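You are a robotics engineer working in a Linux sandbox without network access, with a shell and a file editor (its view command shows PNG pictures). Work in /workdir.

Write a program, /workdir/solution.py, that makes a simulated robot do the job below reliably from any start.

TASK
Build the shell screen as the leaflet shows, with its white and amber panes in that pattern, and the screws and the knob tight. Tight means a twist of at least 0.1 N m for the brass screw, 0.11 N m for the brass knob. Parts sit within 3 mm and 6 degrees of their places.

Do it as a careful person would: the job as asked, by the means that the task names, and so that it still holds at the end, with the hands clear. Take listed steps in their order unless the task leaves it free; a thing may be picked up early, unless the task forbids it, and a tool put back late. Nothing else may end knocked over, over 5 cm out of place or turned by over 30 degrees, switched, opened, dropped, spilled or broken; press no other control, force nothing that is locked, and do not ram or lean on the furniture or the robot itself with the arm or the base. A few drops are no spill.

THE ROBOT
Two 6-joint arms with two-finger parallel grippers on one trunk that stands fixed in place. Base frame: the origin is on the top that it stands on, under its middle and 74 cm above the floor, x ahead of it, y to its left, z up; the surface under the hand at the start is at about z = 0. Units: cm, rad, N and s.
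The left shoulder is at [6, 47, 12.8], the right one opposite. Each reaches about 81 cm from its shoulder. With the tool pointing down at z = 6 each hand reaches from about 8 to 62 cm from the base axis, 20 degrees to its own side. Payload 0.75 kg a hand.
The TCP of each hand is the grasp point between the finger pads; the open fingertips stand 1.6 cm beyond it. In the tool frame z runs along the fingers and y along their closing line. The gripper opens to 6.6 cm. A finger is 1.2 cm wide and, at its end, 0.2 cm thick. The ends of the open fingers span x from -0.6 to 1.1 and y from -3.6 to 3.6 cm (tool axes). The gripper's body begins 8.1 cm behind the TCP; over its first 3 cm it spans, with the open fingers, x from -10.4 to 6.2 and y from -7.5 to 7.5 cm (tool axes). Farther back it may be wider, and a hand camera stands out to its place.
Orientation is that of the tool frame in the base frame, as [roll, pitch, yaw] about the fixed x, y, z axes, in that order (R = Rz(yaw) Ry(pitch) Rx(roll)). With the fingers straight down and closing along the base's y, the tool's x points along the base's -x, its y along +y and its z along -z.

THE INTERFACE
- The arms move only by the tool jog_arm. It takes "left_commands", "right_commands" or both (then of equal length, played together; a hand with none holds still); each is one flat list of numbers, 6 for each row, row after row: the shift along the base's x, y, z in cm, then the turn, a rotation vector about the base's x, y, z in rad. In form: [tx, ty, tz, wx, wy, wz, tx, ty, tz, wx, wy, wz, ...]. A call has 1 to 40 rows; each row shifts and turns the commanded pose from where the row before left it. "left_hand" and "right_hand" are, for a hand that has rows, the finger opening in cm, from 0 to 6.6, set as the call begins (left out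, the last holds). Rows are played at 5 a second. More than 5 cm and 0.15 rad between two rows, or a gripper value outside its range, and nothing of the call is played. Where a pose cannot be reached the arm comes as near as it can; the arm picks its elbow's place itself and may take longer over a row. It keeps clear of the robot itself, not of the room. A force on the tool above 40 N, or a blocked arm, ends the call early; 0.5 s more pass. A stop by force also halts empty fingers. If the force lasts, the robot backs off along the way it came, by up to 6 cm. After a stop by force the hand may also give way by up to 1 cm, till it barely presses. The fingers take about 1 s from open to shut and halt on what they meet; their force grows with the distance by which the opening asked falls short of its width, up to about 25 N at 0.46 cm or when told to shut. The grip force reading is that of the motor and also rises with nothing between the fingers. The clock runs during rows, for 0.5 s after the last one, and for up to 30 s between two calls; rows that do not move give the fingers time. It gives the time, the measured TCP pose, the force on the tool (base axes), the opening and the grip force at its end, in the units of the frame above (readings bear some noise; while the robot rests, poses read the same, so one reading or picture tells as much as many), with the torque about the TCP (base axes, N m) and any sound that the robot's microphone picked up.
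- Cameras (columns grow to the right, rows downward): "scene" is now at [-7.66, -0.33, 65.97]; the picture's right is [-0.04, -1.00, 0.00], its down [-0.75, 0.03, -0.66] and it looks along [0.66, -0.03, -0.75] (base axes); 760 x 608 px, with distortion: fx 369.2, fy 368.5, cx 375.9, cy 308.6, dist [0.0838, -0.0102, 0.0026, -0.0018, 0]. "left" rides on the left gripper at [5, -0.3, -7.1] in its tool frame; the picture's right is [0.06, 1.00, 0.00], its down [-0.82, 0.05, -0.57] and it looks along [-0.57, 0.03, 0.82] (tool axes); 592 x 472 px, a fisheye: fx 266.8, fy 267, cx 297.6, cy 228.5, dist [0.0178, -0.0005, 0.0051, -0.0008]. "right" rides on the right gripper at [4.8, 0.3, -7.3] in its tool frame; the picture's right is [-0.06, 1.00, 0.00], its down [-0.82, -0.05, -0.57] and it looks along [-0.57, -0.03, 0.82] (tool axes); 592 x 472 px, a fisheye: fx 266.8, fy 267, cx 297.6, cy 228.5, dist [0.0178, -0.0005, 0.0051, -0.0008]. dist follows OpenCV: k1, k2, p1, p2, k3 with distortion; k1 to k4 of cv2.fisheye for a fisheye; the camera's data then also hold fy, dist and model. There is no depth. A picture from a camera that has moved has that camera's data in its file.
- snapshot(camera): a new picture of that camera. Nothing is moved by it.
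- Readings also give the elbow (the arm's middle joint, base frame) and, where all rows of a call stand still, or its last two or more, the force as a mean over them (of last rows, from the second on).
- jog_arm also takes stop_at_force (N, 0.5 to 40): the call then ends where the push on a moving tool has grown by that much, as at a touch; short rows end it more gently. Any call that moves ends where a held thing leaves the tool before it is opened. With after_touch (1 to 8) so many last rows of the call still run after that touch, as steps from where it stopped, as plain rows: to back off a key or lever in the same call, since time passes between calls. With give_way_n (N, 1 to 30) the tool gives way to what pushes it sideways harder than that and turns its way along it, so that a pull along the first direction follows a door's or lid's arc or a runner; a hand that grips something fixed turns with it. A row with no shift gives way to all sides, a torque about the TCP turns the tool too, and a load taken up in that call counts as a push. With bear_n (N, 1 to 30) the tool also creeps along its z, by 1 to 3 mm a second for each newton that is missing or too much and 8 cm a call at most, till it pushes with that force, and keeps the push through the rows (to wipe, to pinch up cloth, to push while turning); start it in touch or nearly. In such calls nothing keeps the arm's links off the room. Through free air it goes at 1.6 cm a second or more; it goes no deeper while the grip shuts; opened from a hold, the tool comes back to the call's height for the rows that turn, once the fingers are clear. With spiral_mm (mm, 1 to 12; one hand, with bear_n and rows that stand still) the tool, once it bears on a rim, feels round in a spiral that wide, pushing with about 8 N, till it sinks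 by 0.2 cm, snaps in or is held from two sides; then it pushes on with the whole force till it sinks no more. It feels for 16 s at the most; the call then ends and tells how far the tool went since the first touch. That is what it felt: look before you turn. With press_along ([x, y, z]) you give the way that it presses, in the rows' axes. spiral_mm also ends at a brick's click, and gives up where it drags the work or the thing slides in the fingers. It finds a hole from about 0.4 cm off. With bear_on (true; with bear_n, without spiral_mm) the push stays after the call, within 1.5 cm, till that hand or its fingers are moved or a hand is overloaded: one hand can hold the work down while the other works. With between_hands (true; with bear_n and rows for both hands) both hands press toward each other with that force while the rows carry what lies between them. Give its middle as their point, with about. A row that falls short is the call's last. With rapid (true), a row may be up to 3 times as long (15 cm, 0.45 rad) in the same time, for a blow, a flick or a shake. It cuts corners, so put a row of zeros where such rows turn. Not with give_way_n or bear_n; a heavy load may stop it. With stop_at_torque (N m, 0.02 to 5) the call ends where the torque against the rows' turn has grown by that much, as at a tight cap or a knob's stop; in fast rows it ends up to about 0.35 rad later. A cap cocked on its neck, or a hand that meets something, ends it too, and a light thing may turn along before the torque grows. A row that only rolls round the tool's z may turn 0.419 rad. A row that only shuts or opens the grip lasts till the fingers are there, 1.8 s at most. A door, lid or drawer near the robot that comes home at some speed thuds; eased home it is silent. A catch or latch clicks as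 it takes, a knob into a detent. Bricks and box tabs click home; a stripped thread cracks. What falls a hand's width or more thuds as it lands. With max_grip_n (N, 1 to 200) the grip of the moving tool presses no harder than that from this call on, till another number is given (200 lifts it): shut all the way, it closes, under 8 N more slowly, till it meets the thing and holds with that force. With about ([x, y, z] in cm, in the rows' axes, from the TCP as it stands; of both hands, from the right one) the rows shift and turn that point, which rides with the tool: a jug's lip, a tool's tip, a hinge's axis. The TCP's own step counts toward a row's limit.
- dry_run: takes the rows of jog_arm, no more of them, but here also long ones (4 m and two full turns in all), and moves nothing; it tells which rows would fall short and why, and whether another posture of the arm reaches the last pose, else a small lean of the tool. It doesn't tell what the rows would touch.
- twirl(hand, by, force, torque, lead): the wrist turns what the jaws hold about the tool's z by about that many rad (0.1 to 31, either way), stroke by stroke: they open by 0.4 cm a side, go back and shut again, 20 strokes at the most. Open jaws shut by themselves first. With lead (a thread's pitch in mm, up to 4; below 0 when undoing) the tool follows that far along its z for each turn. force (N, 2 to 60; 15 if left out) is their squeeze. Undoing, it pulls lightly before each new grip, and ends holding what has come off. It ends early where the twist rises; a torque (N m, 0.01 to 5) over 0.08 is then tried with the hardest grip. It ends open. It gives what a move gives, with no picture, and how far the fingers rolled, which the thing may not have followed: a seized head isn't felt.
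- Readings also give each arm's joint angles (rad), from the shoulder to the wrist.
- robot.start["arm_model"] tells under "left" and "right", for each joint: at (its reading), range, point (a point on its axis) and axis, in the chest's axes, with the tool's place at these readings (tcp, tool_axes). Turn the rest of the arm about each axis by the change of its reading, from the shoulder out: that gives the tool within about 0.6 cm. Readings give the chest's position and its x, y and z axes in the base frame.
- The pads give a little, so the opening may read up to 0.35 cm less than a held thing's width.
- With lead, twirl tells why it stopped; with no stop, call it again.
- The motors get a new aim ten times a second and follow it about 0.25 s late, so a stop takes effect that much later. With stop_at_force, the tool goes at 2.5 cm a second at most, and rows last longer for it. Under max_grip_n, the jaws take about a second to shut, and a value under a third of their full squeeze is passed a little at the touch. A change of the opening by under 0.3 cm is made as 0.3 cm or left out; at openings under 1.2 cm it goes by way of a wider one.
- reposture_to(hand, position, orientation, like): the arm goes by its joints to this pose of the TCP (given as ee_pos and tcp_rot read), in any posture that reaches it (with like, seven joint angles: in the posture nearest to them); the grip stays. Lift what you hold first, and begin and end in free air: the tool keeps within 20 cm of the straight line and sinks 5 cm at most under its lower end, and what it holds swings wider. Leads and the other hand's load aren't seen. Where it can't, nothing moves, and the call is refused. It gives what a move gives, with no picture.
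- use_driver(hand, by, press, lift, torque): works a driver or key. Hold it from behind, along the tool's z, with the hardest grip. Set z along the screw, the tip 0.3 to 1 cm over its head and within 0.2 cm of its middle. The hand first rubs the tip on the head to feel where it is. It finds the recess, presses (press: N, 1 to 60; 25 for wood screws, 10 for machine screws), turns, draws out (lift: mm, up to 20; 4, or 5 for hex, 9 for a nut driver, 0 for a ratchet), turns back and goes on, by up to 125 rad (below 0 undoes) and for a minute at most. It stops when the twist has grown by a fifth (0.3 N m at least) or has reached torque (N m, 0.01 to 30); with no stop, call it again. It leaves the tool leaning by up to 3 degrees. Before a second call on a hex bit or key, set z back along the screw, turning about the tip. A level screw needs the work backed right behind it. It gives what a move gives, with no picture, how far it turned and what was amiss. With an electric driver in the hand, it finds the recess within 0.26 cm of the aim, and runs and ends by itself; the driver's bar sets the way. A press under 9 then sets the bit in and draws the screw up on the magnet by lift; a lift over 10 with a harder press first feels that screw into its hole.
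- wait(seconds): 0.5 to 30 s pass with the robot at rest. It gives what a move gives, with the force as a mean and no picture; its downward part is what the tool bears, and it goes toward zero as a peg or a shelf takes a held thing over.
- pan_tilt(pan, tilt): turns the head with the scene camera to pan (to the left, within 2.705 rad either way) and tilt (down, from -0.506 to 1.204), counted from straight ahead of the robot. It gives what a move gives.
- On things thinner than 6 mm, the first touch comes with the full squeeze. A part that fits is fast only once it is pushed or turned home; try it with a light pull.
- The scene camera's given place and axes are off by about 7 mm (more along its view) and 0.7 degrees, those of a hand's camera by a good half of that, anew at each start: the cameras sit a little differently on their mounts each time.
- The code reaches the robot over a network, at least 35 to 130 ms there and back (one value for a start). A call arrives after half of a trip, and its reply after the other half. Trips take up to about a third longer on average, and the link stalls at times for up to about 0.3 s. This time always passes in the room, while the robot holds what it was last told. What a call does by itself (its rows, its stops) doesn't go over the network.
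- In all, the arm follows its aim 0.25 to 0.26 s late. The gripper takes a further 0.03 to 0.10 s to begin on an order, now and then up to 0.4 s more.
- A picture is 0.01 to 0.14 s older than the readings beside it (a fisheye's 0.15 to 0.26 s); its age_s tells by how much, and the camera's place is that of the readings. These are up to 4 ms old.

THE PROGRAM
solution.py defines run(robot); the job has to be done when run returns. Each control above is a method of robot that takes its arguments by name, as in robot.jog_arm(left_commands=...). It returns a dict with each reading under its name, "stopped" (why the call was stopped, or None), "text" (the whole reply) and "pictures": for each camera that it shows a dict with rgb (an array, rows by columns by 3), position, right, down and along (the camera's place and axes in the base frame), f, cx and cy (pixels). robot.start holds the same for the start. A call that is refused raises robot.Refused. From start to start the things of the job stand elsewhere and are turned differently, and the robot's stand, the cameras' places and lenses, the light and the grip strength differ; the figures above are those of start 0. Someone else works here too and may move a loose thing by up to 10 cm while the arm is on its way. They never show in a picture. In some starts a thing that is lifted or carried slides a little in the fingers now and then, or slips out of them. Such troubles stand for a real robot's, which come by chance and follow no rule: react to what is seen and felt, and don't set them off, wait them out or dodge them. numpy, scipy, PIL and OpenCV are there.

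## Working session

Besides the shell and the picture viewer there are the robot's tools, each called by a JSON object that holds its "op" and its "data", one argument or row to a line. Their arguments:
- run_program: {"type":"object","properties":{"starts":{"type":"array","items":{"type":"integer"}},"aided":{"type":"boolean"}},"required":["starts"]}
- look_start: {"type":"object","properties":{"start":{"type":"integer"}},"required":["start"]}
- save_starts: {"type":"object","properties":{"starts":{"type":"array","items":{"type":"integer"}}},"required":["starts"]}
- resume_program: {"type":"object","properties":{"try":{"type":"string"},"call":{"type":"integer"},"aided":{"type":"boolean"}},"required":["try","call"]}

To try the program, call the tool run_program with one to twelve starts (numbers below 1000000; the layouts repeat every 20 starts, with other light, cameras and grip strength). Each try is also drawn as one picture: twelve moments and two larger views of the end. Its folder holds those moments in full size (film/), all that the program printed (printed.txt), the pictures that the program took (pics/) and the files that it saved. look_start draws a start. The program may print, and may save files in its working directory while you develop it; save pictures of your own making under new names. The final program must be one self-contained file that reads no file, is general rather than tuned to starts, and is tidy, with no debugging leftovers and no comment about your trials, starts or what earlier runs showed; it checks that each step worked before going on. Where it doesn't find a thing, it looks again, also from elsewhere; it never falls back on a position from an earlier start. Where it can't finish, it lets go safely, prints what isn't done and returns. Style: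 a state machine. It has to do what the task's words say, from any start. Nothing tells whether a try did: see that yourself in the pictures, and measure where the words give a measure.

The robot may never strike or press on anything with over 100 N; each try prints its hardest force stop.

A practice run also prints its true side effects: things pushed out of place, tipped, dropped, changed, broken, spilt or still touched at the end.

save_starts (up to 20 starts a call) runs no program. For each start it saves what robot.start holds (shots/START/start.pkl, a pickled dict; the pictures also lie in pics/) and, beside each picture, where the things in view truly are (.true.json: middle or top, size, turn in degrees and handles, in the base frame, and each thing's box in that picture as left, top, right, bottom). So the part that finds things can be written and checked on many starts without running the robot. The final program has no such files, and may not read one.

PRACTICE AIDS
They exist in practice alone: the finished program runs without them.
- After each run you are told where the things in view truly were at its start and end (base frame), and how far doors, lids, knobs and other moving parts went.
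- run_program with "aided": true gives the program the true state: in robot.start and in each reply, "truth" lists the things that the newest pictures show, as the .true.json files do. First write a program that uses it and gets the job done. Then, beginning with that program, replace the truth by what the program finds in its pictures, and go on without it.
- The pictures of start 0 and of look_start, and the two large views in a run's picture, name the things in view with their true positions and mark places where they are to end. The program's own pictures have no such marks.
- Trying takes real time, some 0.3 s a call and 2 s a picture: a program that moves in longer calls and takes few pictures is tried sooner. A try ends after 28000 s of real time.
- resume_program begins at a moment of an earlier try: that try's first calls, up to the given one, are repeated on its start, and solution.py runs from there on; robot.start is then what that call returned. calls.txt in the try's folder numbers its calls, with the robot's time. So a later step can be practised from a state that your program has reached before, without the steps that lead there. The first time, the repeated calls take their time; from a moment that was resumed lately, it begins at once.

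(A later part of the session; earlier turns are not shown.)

```bash
cd /workdir; ls runs; ls tmp; cat tmp/fv.py; cat tmp/d5.py; nproc; free -g
```

```text
002_start0
003_start0
004_start0
005_start0
006_start0
006_start3
007_start3
008_start0
009_start0
010_start0
011_start0
012_start0
013_start3
014_start0
015_start0
015_start5
016_start0
017_start7
018_start7
019_start0
020_start0
021_start0
022_start0
023_start0
024_start0
025_start0
026_start0
027_start0
028_start0
029_start0
a.png
after.png
at.png
b.png
b_near.png
b_top.png
col.py
col2.py
d0.py
d1.py
d2.py
d3.py
d4.py
d5.py
drag1.png
drag2.png
drag3.png
e_in.png
e_top.png
f_diag.png
f_low.png
f_mort.png
f_side.png
f_side_hi.png
fing.pkl
fing.py
fing2.py
fv.py
geo.py
grip.png
grip_front.png
grip_side.png
grip_side_shut.png
he.py
head.py
id.py
id2.py
id3.py
j0.png
j1.png
j10.png
j11.png
j12.png
j13.png
j2.png
j3.png
j4.png
j5.png
j6.png
j7.png
j8.png
j9.png
kcal.pkl
kcal.py
kcal2.py
kin0.py
l_diag.png
l_top.png
m0.png
m12.png
m16.png
m4.png
m8.png
mframe.pkl
mframe.py
mframe2.pkl
mframe2.py
mframe3.pkl
mframe3.py
mleft.py
mont.py
mtray.py
open0.8.png
open0.png
open1.6.png
open2.5.png
open4.png
open6.6.png
p_mouth.png
p_top.png
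pane.png
pane_edge.png
pane_face.png
post.png
post2.png
post_at.png
post_grip.png
post_lift.png
post_pre.png
pre.png
r1.py
r2.py
r3.py
r4.py
r5.py
r_end.png
r_side.png
r_top.png
refit.py
s0.png
s_top.png
scene.png
src_ctx5
st.py
tenon_a.png
tenon_b.png
tenon_c.png
tenon_d.png
tr.py
vis0.py
x.png
z.py
"""fv.py RUN n1 n2 ... [-z zoom] [-c cols] [--raw] [--crop x0,y0,x1,y1 (rotated coords)] : pictures with fits"""
import sys,pickle,glob,cv2,numpy as np,argparse
p=argparse.ArgumentParser();p.add_argument('run');p.add_argument('n',type=int,nargs='+');p.add_argument('-z',type=float,default=1);p.add_argument('-c',type=int,default=3);p.add_argument('--raw',action='store_true');p.add_argument('--both',action='store_true');p.add_argument('--crop');p.add_argument('-g',type=float,default=1);a=p.parse_args()
pics,log=pickle.load(open(glob.glob(f'/workdir/runs/{a.run}*/fits.pkl')[0],'rb'))
out=[]
for n in a.n:
  for raw in ((1,0) if a.both else (a.raw,)):
    q=pics[n]; im=cv2.imdecode(q["rgb"],1).copy(); h,w=im.shape[:2]; fish=q['model']=='fisheye'
    im=(255*(im/255.)**(1/a.g)).astype(np.uint8)
    if fish: im=im[::-1,::-1]
    x0,y0,x1,y1=map(int,a.crop.split(',')) if a.crop else (0,0,w,h)
    im=cv2.resize(np.ascontiguousarray(im[y0:y1,x0:x1]),None,fx=a.z,fy=a.z,interpolation=cv2.INTER_CUBIC)
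    if not raw:
      for g,f,s in q['marks']:
        for pts,c in ((f,(0,255,0) if s>.5 else (255,0,255)),):
            if fish: pts=[w-1,h-1]-pts
            for x,y in ((pts-[x0,y0]+.5)*a.z-.5).round().astype(int): cv2.circle(im,(int(x),int(y)),1 if a.z>2.5 else 0,c,-1)
    cv2.putText(im,str(n),(3,14),0,.5,(0,255,255),1); out.append(im)
H=max(i.shape[0] for i in out);W=max(i.shape[1] for i in out);c=min(a.c,len(out))
M=np.zeros((H*((len(out)+c-1)//c),W*c,3),np.uint8)
for i,im in enumerate(out): M[i//c*H:i//c*H+im.shape[0],i%c*W:i%c*W+im.shape[1]]=im
cv2.imwrite('/workdir/tmp/a.png',M[...,::-1])
import sys; sys.path.insert(0,'tmp')
from refit import *
run=sys.argv[1]; pics,log=load(run); ims=[]
T=np.array([float(a) for a in sys.argv[2].split(',')])
for n in sorted(pics):
    if len(sys.argv)>3 and str(n) not in sys.argv[3:]: continue
    v=mkview(pics,dict(n=n,camera=pics[n]['camera']),False)
    c=v.project(T)
    im=draw(v,[(c[None],(255,0,0))],v.project(T+[0,0,.6]),half=24,z=8,mask=False,g=1.5); cv2.putText(im,str(n),(4,16),0,.6,(255,255,255),2); ims.append(im)
save(ims,4)
2
               total        used        free      shared  buff/cache   available
Mem:               3           0           3           0           0           3
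Swap:              0           0           0
```

View /workdir/start0/pics/000_scene.png

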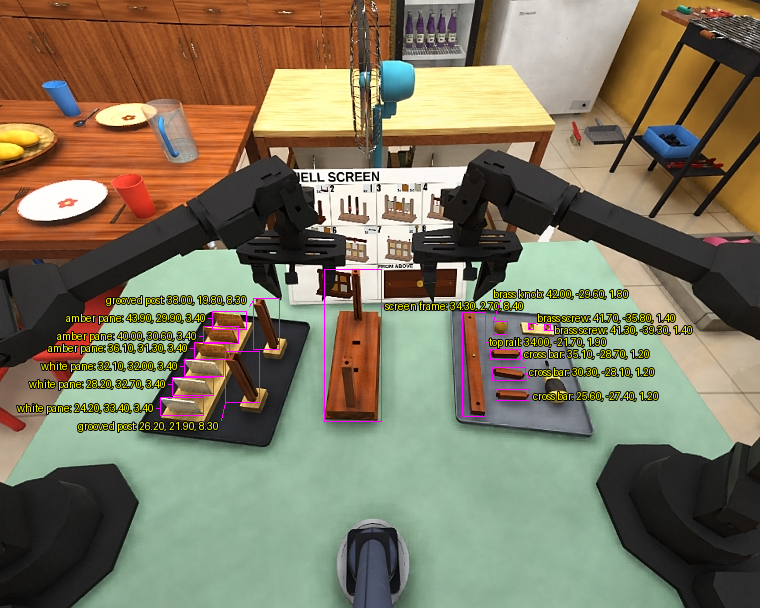

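```bash
cd /workdir/runs && for r in 006_start0 006_start3 015_start0 015_start5 016_start0 019_start0 020_start0 021_start0 028_start0 029_start0; do echo "== $r"; ls -la --time-style=full-iso $r | awk '{print $7,$9}' | tr '\n' ' '; echo; tail -n 2 $r/printed.txt | cut -c1-200; tail -n 1 $r/calls.txt | cut -c1-200; done; grep "^==" 020_start0/printed.txt | head -60
```

```text
== 006_start0
  20:28:58.867340180 . 23:37:25.535880709 .. 00:00:00.000000000 calls.txt 20:28:58.859340179 film 00:00:00.000000000 film.png 20:28:51.549397738 fits.pkl 20:28:51.296128660 pics 20:28:51.549397738 printed.txt 20:27:32.685757892 solution.py 
   2.13   2.29  74.17  66.64  19.44   0.87   0.81   1.69]
calls 69 real 78
69 90.4 s snapshot
== 006_start3
  20:28:56.383340061 . 23:37:25.535880709 .. 00:00:00.000000000 calls.txt 20:28:56.375340061 film 00:00:00.000000000 film.png 20:28:49.455339730 fits.pkl 20:28:49.199871077 pics 20:28:49.455339730 printed.txt 20:27:33.431929144 solution.py 
   3.51   2.19  70.87  77.12  19.42   0.83   0.86   1.69]
calls 67 real 76
67 84.1 s snapshot
== 015_start0
  21:11:25.595461929 . 23:37:25.535880709 .. 00:00:00.000000000 calls.txt 21:11:25.583461929 film 00:00:00.000000000 film.png 21:11:17.683461551 id.pkl 21:09:33.928145640 pics 21:09:33.882956653 printed.txt 21:09:33.576054076 solution.py 
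80 156.7 s jog_arm
== 015_start5
  21:11:22.375461775 . 23:37:25.535880709 .. 00:00:00.000000000 calls.txt 21:11:22.367461775 film 00:00:00.000000000 film.png 21:11:14.484245840 id.pkl 21:09:34.464664970 pics 21:09:34.432441032 printed.txt 21:09:34.161111467 solution.py 
80 151.8 s jog_arm
== 016_start0
  21:14:11.511469861 . 23:37:25.535880709 .. 00:00:00.000000000 calls.txt 21:14:11.503469861 film 00:00:00.000000000 film.png 21:13:13.870124669 pics 21:14:04.027705529 printed.txt 21:13:13.527340438 solution.py 
    dq [-0.3 -1.1  3.6  0.4 -4.5 -0.2] dx [ 0.1 -0.1 -0.6 -2.  -0.4 -0. ]
    dq [-0.  -2.3  7.8  0.  -5.4  0. ] dx [-0.2  0.5 -1.3  0.  -0.   0. ]
71 79.7 s jog_arm
== 019_start0
  21:31:50.563520490 . 23:37:25.535880709 .. 00:00:00.000000000 calls.txt 21:31:50.551520490 film 00:00:00.000000000 film.png 21:31:35.723519781 fits.pkl 21:31:35.036686642 pics 21:31:35.723519781 printed.txt 21:23:20.243674505 solution.py 21:31:35.307519761 states.pkl 
CHECK cross bar 0.8821292352583621 [ 0.01 -0.    0.08  0.    0.    0.  ]
calls 313 real 495
313 547.2 s snapshot
== 020_start0
  21:44:36.603557112 . 23:37:25.535880709 .. 00:00:00.000000000 calls.txt 21:44:36.571557110 film 00:00:00.000000000 film.png 21:44:07.751555733 fits.pkl 21:44:06.520881200 pics 21:44:07.751555733 printed.txt 21:32:22.367528461 solution.py 21:44:06.851555690 states.pkl 
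CHECK top rail 0.8911046398575175 [-0.01  0.01 -0.26 -0.    0.   -0.  ]
calls 576 real 705
576 1037.8 s snapshot
== 021_start0
  21:55:12.227587499 . 23:37:25.535880709 .. 00:00:00.000000000 calls.txt 21:55:12.219587498 film 00:00:00.000000000 film.png 21:54:44.879586191 fits.pkl 21:54:44.446405311 pics 21:54:44.879586191 printed.txt 21:45:43.655363531 solution.py 21:54:44.739586185 states.pkl 
CHECK screw 0.3854230714255366 [-0.01 -0.    0.01  0.   -0.   -0.  ]
calls 609 real 541
609 1154.3 s snapshot
== 028_start0
  23:36:16.219877396 . 23:37:25.535880709 .. 00:00:00.000000000 calls.txt 23:36:16.211877395 film 00:00:00.000000000 film.png 23:35:37.552142058 fits.pkl 23:35:37.227336984 pics 23:35:37.552142058 printed.txt 23:33:41.748862768 solution.py 23:35:37.373173262 states.pkl 
[([13.2, -1.5, 17.2], [1.1, 1.1, 2.0], 157.0, 0)]
calls 735 real 115
735 1433.1 s snapshot
== 029_start0
  23:41:42.239892981 . 23:37:25.535880709 .. 00:00:00.000000000 calls.txt 23:41:42.231892981 film 00:00:00.000000000 film.png 23:40:52.508234049 fits.pkl 23:40:52.368868031 pics 23:40:52.508234049 printed.txt 23:37:25.542284156 solution.py 23:40:52.393807278 states.pkl 
[([13.2, -1.5, 17.2], [1.1, 1.1, 2.0], 103.0, 0)] [([13.4, -1.5, 24.5], [9.5, 3.6, 3.3], 111.0, 84)]
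calls 759 real 206
759 1434.1 s snapshot
== #310 t=541 CHECK step 5 cross bar frame (24.18,-1.74,-0.00|-0.0,-0.1,-11.6)
== #313 t=547 PARK step 6 cross bar frame (24.13,-1.72,-0.00|-0.0,-0.1,-11.6)
== #313 t=547 FIND step 6 cross bar frame (24.13,-1.72,-0.00|-0.0,-0.1,-11.6)
== #316 t=553 GRASP step 6 cross bar frame (24.13,-1.72,-0.00|-0.0,-0.1,-11.6)
== #324 t=566 CARRY step 6 cross bar frame (24.13,-1.72,-0.00|-0.0,-0.1,-11.6)
== #328 t=575 INSERT step 6 cross bar frame (24.13,-1.69,-0.00|-0.0,-0.1,-11.6)
== #345 t=601 CHECK step 6 cross bar frame (24.12,-1.67,-0.00|-0.0,-0.1,-11.6)
== #348 t=608 PARK step 7 cross bar frame (24.12,-1.68,-0.00|-0.0,-0.1,-11.6)
== #348 t=608 FIND step 7 cross bar frame (24.12,-1.68,-0.00|-0.0,-0.1,-11.6)
== #351 t=614 GRASP step 7 cross bar frame (24.12,-1.68,-0.00|-0.0,-0.1,-11.6)
== #362 t=631 CARRY step 7 cross bar frame (24.12,-1.68,-0.00|-0.0,-0.1,-11.6)
== #366 t=640 INSERT step 7 cross bar frame (24.08,-1.63,-0.00|-0.0,-0.1,-11.6)
== #377 t=657 CHECK step 7 cross bar frame (24.10,-1.62,-0.00|-0.0,-0.1,-11.5)
== #381 t=668 PARK step 8 amber pane frame (24.09,-1.65,-0.00|-0.1,-0.1,-11.6)
== #400 t=716 FIND step 8 amber pane frame (23.46,2.32,-0.00|-0.0,0.0,12.0)
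== #403 t=721 GRASP step 8 amber pane frame (23.46,2.32,-0.00|-0.0,0.0,12.0)
== #410 t=732 CARRY step 8 amber pane frame (23.46,2.32,-0.00|-0.0,0.0,12.0)
== #414 t=744 INSERT step 8 amber pane frame (23.48,2.34,-0.01|-0.0,0.0,12.2)
== #433 t=773 CHECK step 8 amber pane frame (23.52,2.35,-0.00|-0.0,0.1,12.2)
== #436 t=779 PARK step 9 white pane frame (23.52,2.32,-0.00|-0.0,0.1,12.2)
== #436 t=779 FIND step 9 white pane frame (23.52,2.32,-0.00|-0.0,0.1,12.2)
== #439 t=785 GRASP step 9 white pane frame (23.52,2.32,-0.00|-0.0,0.1,12.2)
== #447 t=798 CARRY step 9 white pane frame (23.52,2.32,-0.00|-0.0,0.1,12.2)
== #451 t=807 INSERT step 9 white pane frame (23.54,2.34,0.00|-0.1,0.0,12.2)
== #467 t=832 CHECK step 9 white pane frame (23.53,2.34,0.00|-0.1,0.0,12.2)
== #470 t=838 PARK step 10 amber pane frame (23.56,2.31,0.00|-0.1,0.0,12.3)
== #470 t=838 FIND step 10 amber pane frame (23.56,2.31,0.00|-0.1,0.0,12.3)
== #473 t=845 GRASP step 10 amber pane frame (23.56,2.31,0.00|-0.1,0.0,12.3)
== #480 t=856 CARRY step 10 amber pane frame (23.56,2.31,0.00|-0.1,0.0,12.3)
== #484 t=865 INSERT step 10 amber pane frame (23.61,2.30,0.00|-0.1,0.1,12.3)
== #515 t=910 CHECK step 10 amber pane frame (23.52,2.32,0.00|-0.1,0.1,12.0)
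== #519 t=922 PARK step 11 top rail frame (23.49,2.33,0.00|-0.1,0.1,11.9)
== #548 t=991 FIND step 11 top rail frame (23.98,-2.12,-0.01|-0.0,0.0,-11.2)
== #551 t=996 GRASP step 11 top rail frame (23.98,-2.12,-0.01|-0.0,0.0,-11.2)
== #558 t=1008 CARRY step 11 top rail frame (23.98,-2.12,-0.01|-0.0,0.0,-11.2)
== #562 t=1017 INSERT step 11 top rail frame (23.99,-2.17,-0.01|-0.0,0.0,-11.1)
== #573 t=1031 CHECK step 11 top rail frame (24.00,-2.17,-0.01|-0.0,0.0,-11.2)
```

```bash
cd /workdir/runs && cat 029_start0/printed.txt | cut -c1-260 | head -80; grep "^==" 016_start0/printed.txt 019_start0/printed.txt | cut -c1-150 | head -70
```

```text
== #732 t=1406 FASTEN step 12 screw frame (23.72,-2.84,-0.02|-0.1,-0.1,-8.2)
  TURN -2.0 {} rolled -1.986 tip [13.28 -1.21 18.35] 1409.5 (12.96,-1.34,24.68|-0.2,0.5,106.0) Tz -0.018 F [1.1, 9.9, 3.1] w 3.02 24.0 roll -0.419
PRESS [13.26 -1.21 18.23] 1416.7 (12.94,-1.34,24.56|-0.1,0.6,106.5) Tz -0.010 F [-1.2, -4.5, -1.4] w 3.02 24.7 roll -0.426
[([13.2, -1.5, 17.2], [1.1, 1.1, 2.0], 157.0, 0)]
  TURN 0.5 {'stop_at_torque': 0.15} rolled 0.496 tip [13.28 -1.26 18.32] 1418.5 (12.92,-1.22,24.65|-0.3,0.5,78.0) Tz 0.006 F [-2.1, -15.5, -8.9] w 3.02 24.3 roll 0.07
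[([13.2, -1.5, 17.2], [1.1, 1.1, 2.0], 157.0, 0)] [([23.6, -3.0, 8.4], [25.0, 10.0, 16.8], -8.0, 0)]
  TURN 0.5 {'stop_at_torque': 0.15} rolled 0.499 tip [13.22 -1.31 18.3 ] 1420.2 (12.92,-1.12,24.63|-0.2,0.4,49.4) Tz -0.049 F [-1.6, -7.7, -2.9] w 3.02 24.8 roll 0.569
[([13.2, -1.5, 17.2], [1.1, 1.1, 2.0], 157.0, 0)] [([23.6, -3.0, 8.4], [25.0, 10.0, 16.8], -8.0, 0)]
  TURN 0.5 {'stop_at_torque': 0.15} rolled 0.493 tip [13.18 -1.37 18.31] 1422.1 (12.98,-1.07,24.64|-0.2,0.2,21.1) Tz -0.006 F [-2.2, -13.8, -6.5] w 3.02 24.2 roll 1.061
[([13.2, -1.5, 17.2], [1.1, 1.1, 2.0], 157.0, 0)] [([23.6, -3.0, 8.4], [25.0, 10.0, 16.8], -8.0, 0)]
  TURN 0.5 {'stop_at_torque': 0.15} rolled 0.502 tip [13.16 -1.3  18.33] 1424.1 (13.14,-0.95,24.66|-0.1,0.3,-7.9) Tz 0.042 F [-1.5, -14.8, -5.0] w 3.02 23.4 roll 1.564
[([13.2, -1.5, 17.2], [1.1, 1.1, 2.0], 157.0, 0)] [([23.6, -3.0, 8.4], [25.0, 10.0, 16.8], -8.0, 0)]
  TURN 0.5 {'stop_at_torque': 0.15} rolled 0.493 tip [13.09 -1.17 18.33] 1425.9 (13.25,-0.87,24.66|-0.1,0.4,-36.2) Tz 0.028 F [1.2, 5.2, 9.2] w 3.02 23.7 roll 2.056
[([13.2, -1.4, 17.3], [1.1, 1.1, 2.0], 157.0, 0)] [([23.6, -3.0, 8.4], [25.0, 10.0, 16.8], -8.0, 0)]
  TURN 0.5 {'stop_at_torque': 0.15} rolled 0.494 tip [13.11 -0.99 18.2 ] 1427.7 (13.39,-0.80,24.53|-0.0,0.4,-64.6) Tz 0.026 F [2.1, 12.2, 13.6] w 3.0 24.2 roll 2.55
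[([13.2, -1.5, 17.2], [1.1, 1.1, 2.0], 131.0, 0)] [([23.6, -3.0, 8.4], [25.0, 10.0, 16.8], -8.0, 0)]
  TURN 0.5 {'stop_at_torque': 0.15} rolled 0.505 tip [13.28 -0.96 18.19] 1429.4 (13.60,-0.95,24.52|0.1,0.7,-93.8) Tz 0.072 F [2.1, 9.3, 12.6] w 3.0 23.9 roll 3.054
[([13.2, -1.5, 17.2], [1.1, 1.1, 2.0], 103.0, 0)] [([23.6, -3.0, 8.4], [25.0, 10.0, 16.8], -8.0, 0)]
  TURN 0.5 {'stop_at_torque': 0.15} rolled 0.004 tip [13.28 -0.96 18.19] 1430.4 (13.60,-0.96,24.52|0.1,0.7,-94.0) Tz 0.011 F [1.9, 11.2, 12.4] w 3.0 24.1 roll 3.058
[([13.2, -1.5, 17.2], [1.1, 1.1, 2.0], 103.0, 0)] [([23.6, -3.0, 8.4], [25.0, 10.0, 16.8], -8.0, 0)]
  TURN 0.5 {'stop_at_torque': 0.15} rolled -0.000 tip [13.28 -0.97 18.19] 1431.4 (13.60,-0.96,24.52|0.1,0.7,-94.0) Tz 0.020 F [0.7, 10.1, 11.7] w 3.0 24.4 roll 3.058
[([13.2, -1.5, 17.2], [1.1, 1.1, 2.0], 103.0, 0)] [([23.6, -3.0, 8.4], [25.0, 10.0, 16.8], -8.0, 0)]
END 1431.4 (13.60,-0.96,24.52|0.1,0.7,-94.0) Tz 0.020 F [0.7, 10.1, 11.7] w 3.0 24.4 roll 3.058
[([13.2, -1.5, 17.2], [1.1, 1.1, 2.0], 103.0, 0)] [([23.6, -3.0, 8.4], [25.0, 10.0, 16.8], -8.0, 0)]
[([13.2, -1.5, 17.2], [1.1, 1.1, 2.0], 103.0, 0)] [([13.4, -1.5, 24.5], [9.5, 3.6, 3.3], 111.0, 84)]
calls 759 real 206
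019_start0/printed.txt:== #207 t=344 CHECK step 2 white pane frame (23.86,2.40,0.01|-0.1,-0.0,10.3)
019_start0/printed.txt:== #210 t=350 PARK step 3 amber pane frame (23.92,2.28,0.02|-0.1,-0.0,10.3)
019_start0/printed.txt:== #210 t=350 FIND step 3 amber pane frame (23.92,2.28,0.02|-0.1,-0.0,10.3)
019_start0/printed.txt:== #213 t=357 GRASP step 3 amber pane frame (23.92,2.28,0.02|-0.1,-0.0,10.3)
019_start0/printed.txt:== #221 t=370 CARRY step 3 amber pane frame (23.92,2.28,0.02|-0.1,-0.0,10.3)
019_start0/printed.txt:== #225 t=380 INSERT step 3 amber pane frame (23.80,2.37,0.01|-0.1,-0.0,10.3)
019_start0/printed.txt:== #240 t=403 CHECK step 3 amber pane frame (23.85,2.36,0.01|-0.1,-0.0,10.4)
019_start0/printed.txt:== #243 t=410 PARK step 4 white pane frame (23.85,2.30,0.01|-0.1,-0.0,10.3)
019_start0/printed.txt:== #243 t=410 FIND step 4 white pane frame (23.85,2.30,0.01|-0.1,-0.0,10.3)
019_start0/printed.txt:== #246 t=416 GRASP step 4 white pane frame (23.85,2.30,0.01|-0.1,-0.0,10.3)
019_start0/printed.txt:== #253 t=428 CARRY step 4 white pane frame (23.85,2.30,0.01|-0.1,-0.0,10.3)
019_start0/printed.txt:== #257 t=437 INSERT step 4 white pane frame (23.75,2.34,0.01|-0.1,-0.0,10.3)
019_start0/printed.txt:== #267 t=453 CHECK step 4 white pane frame (23.73,2.35,0.01|-0.1,-0.0,10.3)
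019_start0/printed.txt:== #271 t=465 PARK step 5 cross bar frame (23.75,2.32,0.01|-0.1,-0.0,10.2)
019_start0/printed.txt:== #280 t=489 FIND step 5 cross bar frame (24.16,-1.62,0.01|-0.0,-0.0,-11.5)
019_start0/printed.txt:== #283 t=494 GRASP step 5 cross bar frame (24.16,-1.62,0.01|-0.0,-0.0,-11.5)
019_start0/printed.txt:== #290 t=506 CARRY step 5 cross bar frame (24.16,-1.62,0.01|-0.0,-0.0,-11.5)
019_start0/printed.txt:== #294 t=516 INSERT step 5 cross bar frame (24.16,-1.70,0.00|-0.0,-0.1,-11.6)
019_start0/printed.txt:== #310 t=541 CHECK step 5 cross bar frame (24.18,-1.74,-0.00|-0.0,-0.1,-11.6)
```

```bash
cd /workdir/runs && sed -n '/#519 t=922 PARK/,/#548 t=991/p' 020_start0/printed.txt | cut -c1-220; grep -h "^CHECK" 01[49]*/printed.txt 020*/printed.txt 02[1-5]*/printed.txt
```

```text
== #519 t=922 PARK step 11 top rail frame (23.49,2.33,0.00|-0.1,0.1,11.9)
   #520 left -> (29.28,3.57,19.99|-0.1,-27.4,12.0) err [-0.28 0.18 0.05|0.0 0.5 0.1] F [0.2, -2.7, 1.1] w 5.0 
   #521 fit 33 score 0.83 at (23.48,2.25,0.07|-0.1,-0.2,12.0) moved [-0.03 -0.07 0.07|-0.1 -0.3 0.0] sd [0.03 0.02 0.02|0.0 0.1 0.1]
   #522 left -> (33.54,4.49,14.49|-0.1,-17.1,12.1) err [-0.19 0.00 -0.08|-0.1 -0.0 0.0] F [-1.2, 3.4, -2.3] w 5.0 
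   #523 left -> (33.54,4.49,14.49|-0.1,-17.1,12.1) err [-0.09 -0.04 0.03|0.1 0.1 0.1] F [-2.5, 5.8, -3.1] w 5.0 
   #525 left -> (33.67,-4.13,14.50|0.0,-17.2,-11.4) err [1.15 0.71 0.05|0.1 -0.6 1.5] F [13.4, -16.3, 9.5] w 1.6 T
   #527 left -> (30.54,-2.61,20.00|0.0,-27.5,-9.9) err [0.09 0.02 -0.17|-0.4 -0.0 0.3] F [2.9, -6.0, 2.9] w 5.0 
   #528 fit 33 score 0.85 at (24.68,-1.72,0.04|-0.1,-0.1,-9.5) moved [-0.03 -0.13 0.04|-0.1 -0.1 0.4] sd [0.02 0.02 0.02|0.0 0.1 0.1]
   #529 left -> (22.00,31.00,26.00|0.0,-0.0,-34.4) err [-0.03 0.18 0.19|0.0 -0.6 -0.3] F [0.5, -1.8, 3.4] w 6.59 
   #530 left -> (14.40,0.06,20.00|-0.0,-0.0,-9.5) err [0.03 -0.02 -0.22|0.1 0.2 0.1] F [2.8, -9.3, 4.7] w 5.0 
   #531 fit 33 score 0.81 at (24.78,-1.80,0.02|-0.2,-0.1,-9.6) moved [0.15 -0.12 0.01|-0.1 -0.0 -0.1] sd [0.02 0.01 0.02|0.0 0.1 0.0]
   #532 left -> (14.40,0.03,14.50|-0.1,0.0,-9.5) err [-0.07 -0.06 -0.02|0.0 0.2 -0.1] F [0.7, -4.5, 0.3] w 5.0 
   #534 left -> (12.50,-0.00,14.50|-0.0,-0.0,-8.6) err [0.98 0.02 -0.04|-0.2 -0.6 0.7] F [4.5, 2.3, 0.6] w 1.57 T
   #536 left -> (13.63,-0.04,20.00|0.0,-0.0,-7.9) err [-0.01 0.15 -0.22|0.3 0.2 -0.1] F [-1.5, 5.0, -4.3] w 4.98 
   #537 fit 33 score 0.79 at (23.80,-1.38,-0.03|0.1,0.1,-7.8) moved [-0.14 0.08 -0.03|0.1 0.1 0.1] sd [0.02 0.01 0.02|0.0 0.1 0.1]
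   #538 left -> (22.00,31.00,26.00|0.0,-0.0,-34.4) err [0.10 -0.04 0.21|-0.2 -0.5 -0.1] F [1.4, -1.8, 0.9] w 6.57 
   #539 right -> (34.18,-2.84,19.99|0.0,0.0,-7.8) err [-0.15 -0.05 0.56|0.9 -0.3 -0.1] F [-10.2, -15.3, -7.5] w 5.0 
   #540 fit 33 score 0.84 at (23.90,-1.59,0.05|-0.2,-0.0,-7.7) moved [0.05 -0.17 0.05|-0.2 -0.1 0.1] sd [0.02 0.01 0.02|0.0 0.1 0.1]
   #541 right -> (34.21,-2.84,14.51|-0.0,0.0,-7.7) err [-0.03 0.08 -0.44|0.1 -0.1 -0.3] F [7.9, 11.3, 3.2] w 5.0 
   #542 right -> (34.21,-2.84,14.51|-0.0,0.0,-7.7) err [-0.07 -0.01 -0.24|-0.0 0.0 -0.3] F [-1.5, -3.0, -2.6] w 5.0 
   #544 right -> (33.95,-4.13,14.50|0.0,-0.0,-11.3) err [0.20 -0.03 0.03|0.1 -0.3 -0.1] F [-3.5, -8.2, 0.2] w 1.6 T
   #546 right -> (34.22,-4.14,20.00|-0.0,-0.0,-11.5) err [0.08 0.06 0.01|-0.1 0.1 -0.0] F [-1.1, -1.0, -2.1] w 5.0 
   #547 fit 33 score 0.85 at (23.99,-2.17,-0.06|-0.1,-0.0,-11.2) moved [-0.01 -0.10 -0.06|-0.1 -0.0 0.3] sd [0.02 0.01 0.02|0.0 0.1 0.1]
   #548 right -> (22.00,-31.00,26.00|0.0,-0.0,34.4) err [0.03 0.10 -0.07|-0.0 -0.0 -0.3] F [1.4, 1.2, 0.0] w 6.59 
== #548 t=991 FIND step 11 top rail frame (23.98,-2.12,-0.01|-0.0,0.0,-11.2)
CHECK post 0.8927161939283637 [-0.   -0.   -0.05  0.   -0.    0.  ]
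CHECK post 0.969797560139233 [ 0.03 -0.   -0.06  0.    0.    0.  ]
CHECK white pane 0.7443256572750974 [ 0.  0.  0.  0. -0.  0.]
CHECK white pane 0.7922833706003157 [-0.    0.   -0.02  0.    0.01 -0.  ]
CHECK amber pane 0.6765089963010685 [-0.   -0.   -0.01 -0.    0.   -0.  ]
CHECK white pane 0.7660622889837942 [-0.    0.    0.06 -0.    0.01 -0.  ]
CHECK cross bar 0.8821292352583621 [ 0.01 -0.    0.08  0.    0.    0.  ]
CHECK cross bar 0.8621992413814252 [-0.01 -0.    0.07  0.    0.01  0.  ]
CHECK cross bar 0.7262631796328959 [-0.01  0.    0.03 -0.    0.01  0.  ]
CHECK cross bar 0.8567426703099548 [-0.02  0.    0.06 -0.    0.    0.  ]
CHECK amber pane 0.8540941148879022 [-0.  -0.   0.1 -0.   0.  -0. ]
CHECK white pane 0.796467283380375 [ 0.  -0.   0.1 -0.   0.  -0. ]
CHECK amber pane 0.8143990400590394 [0.   0.   0.07 0.   0.   0.  ]
CHECK top rail 0.8911046398575175 [-0.01  0.01 -0.26 -0.    0.   -0.  ]
CHECK top rail 0.8540725379289312 [ 0.    0.01 -0.   -0.    0.   -0.  ]
CHECK screw 0.3854230714255366 [-0.01 -0.    0.01  0.   -0.   -0.  ]
CHECK top rail 0.8420282359750335 [ 0.    0.01 -0.   -0.    0.   -0.  ]
CHECK top rail 0.8472401999592631 [ 0.01  0.01 -0.   -0.    0.   -0.  ]
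CHECK top rail 0.8420282359750335 [ 0.    0.01 -0.   -0.    0.   -0.  ]
```

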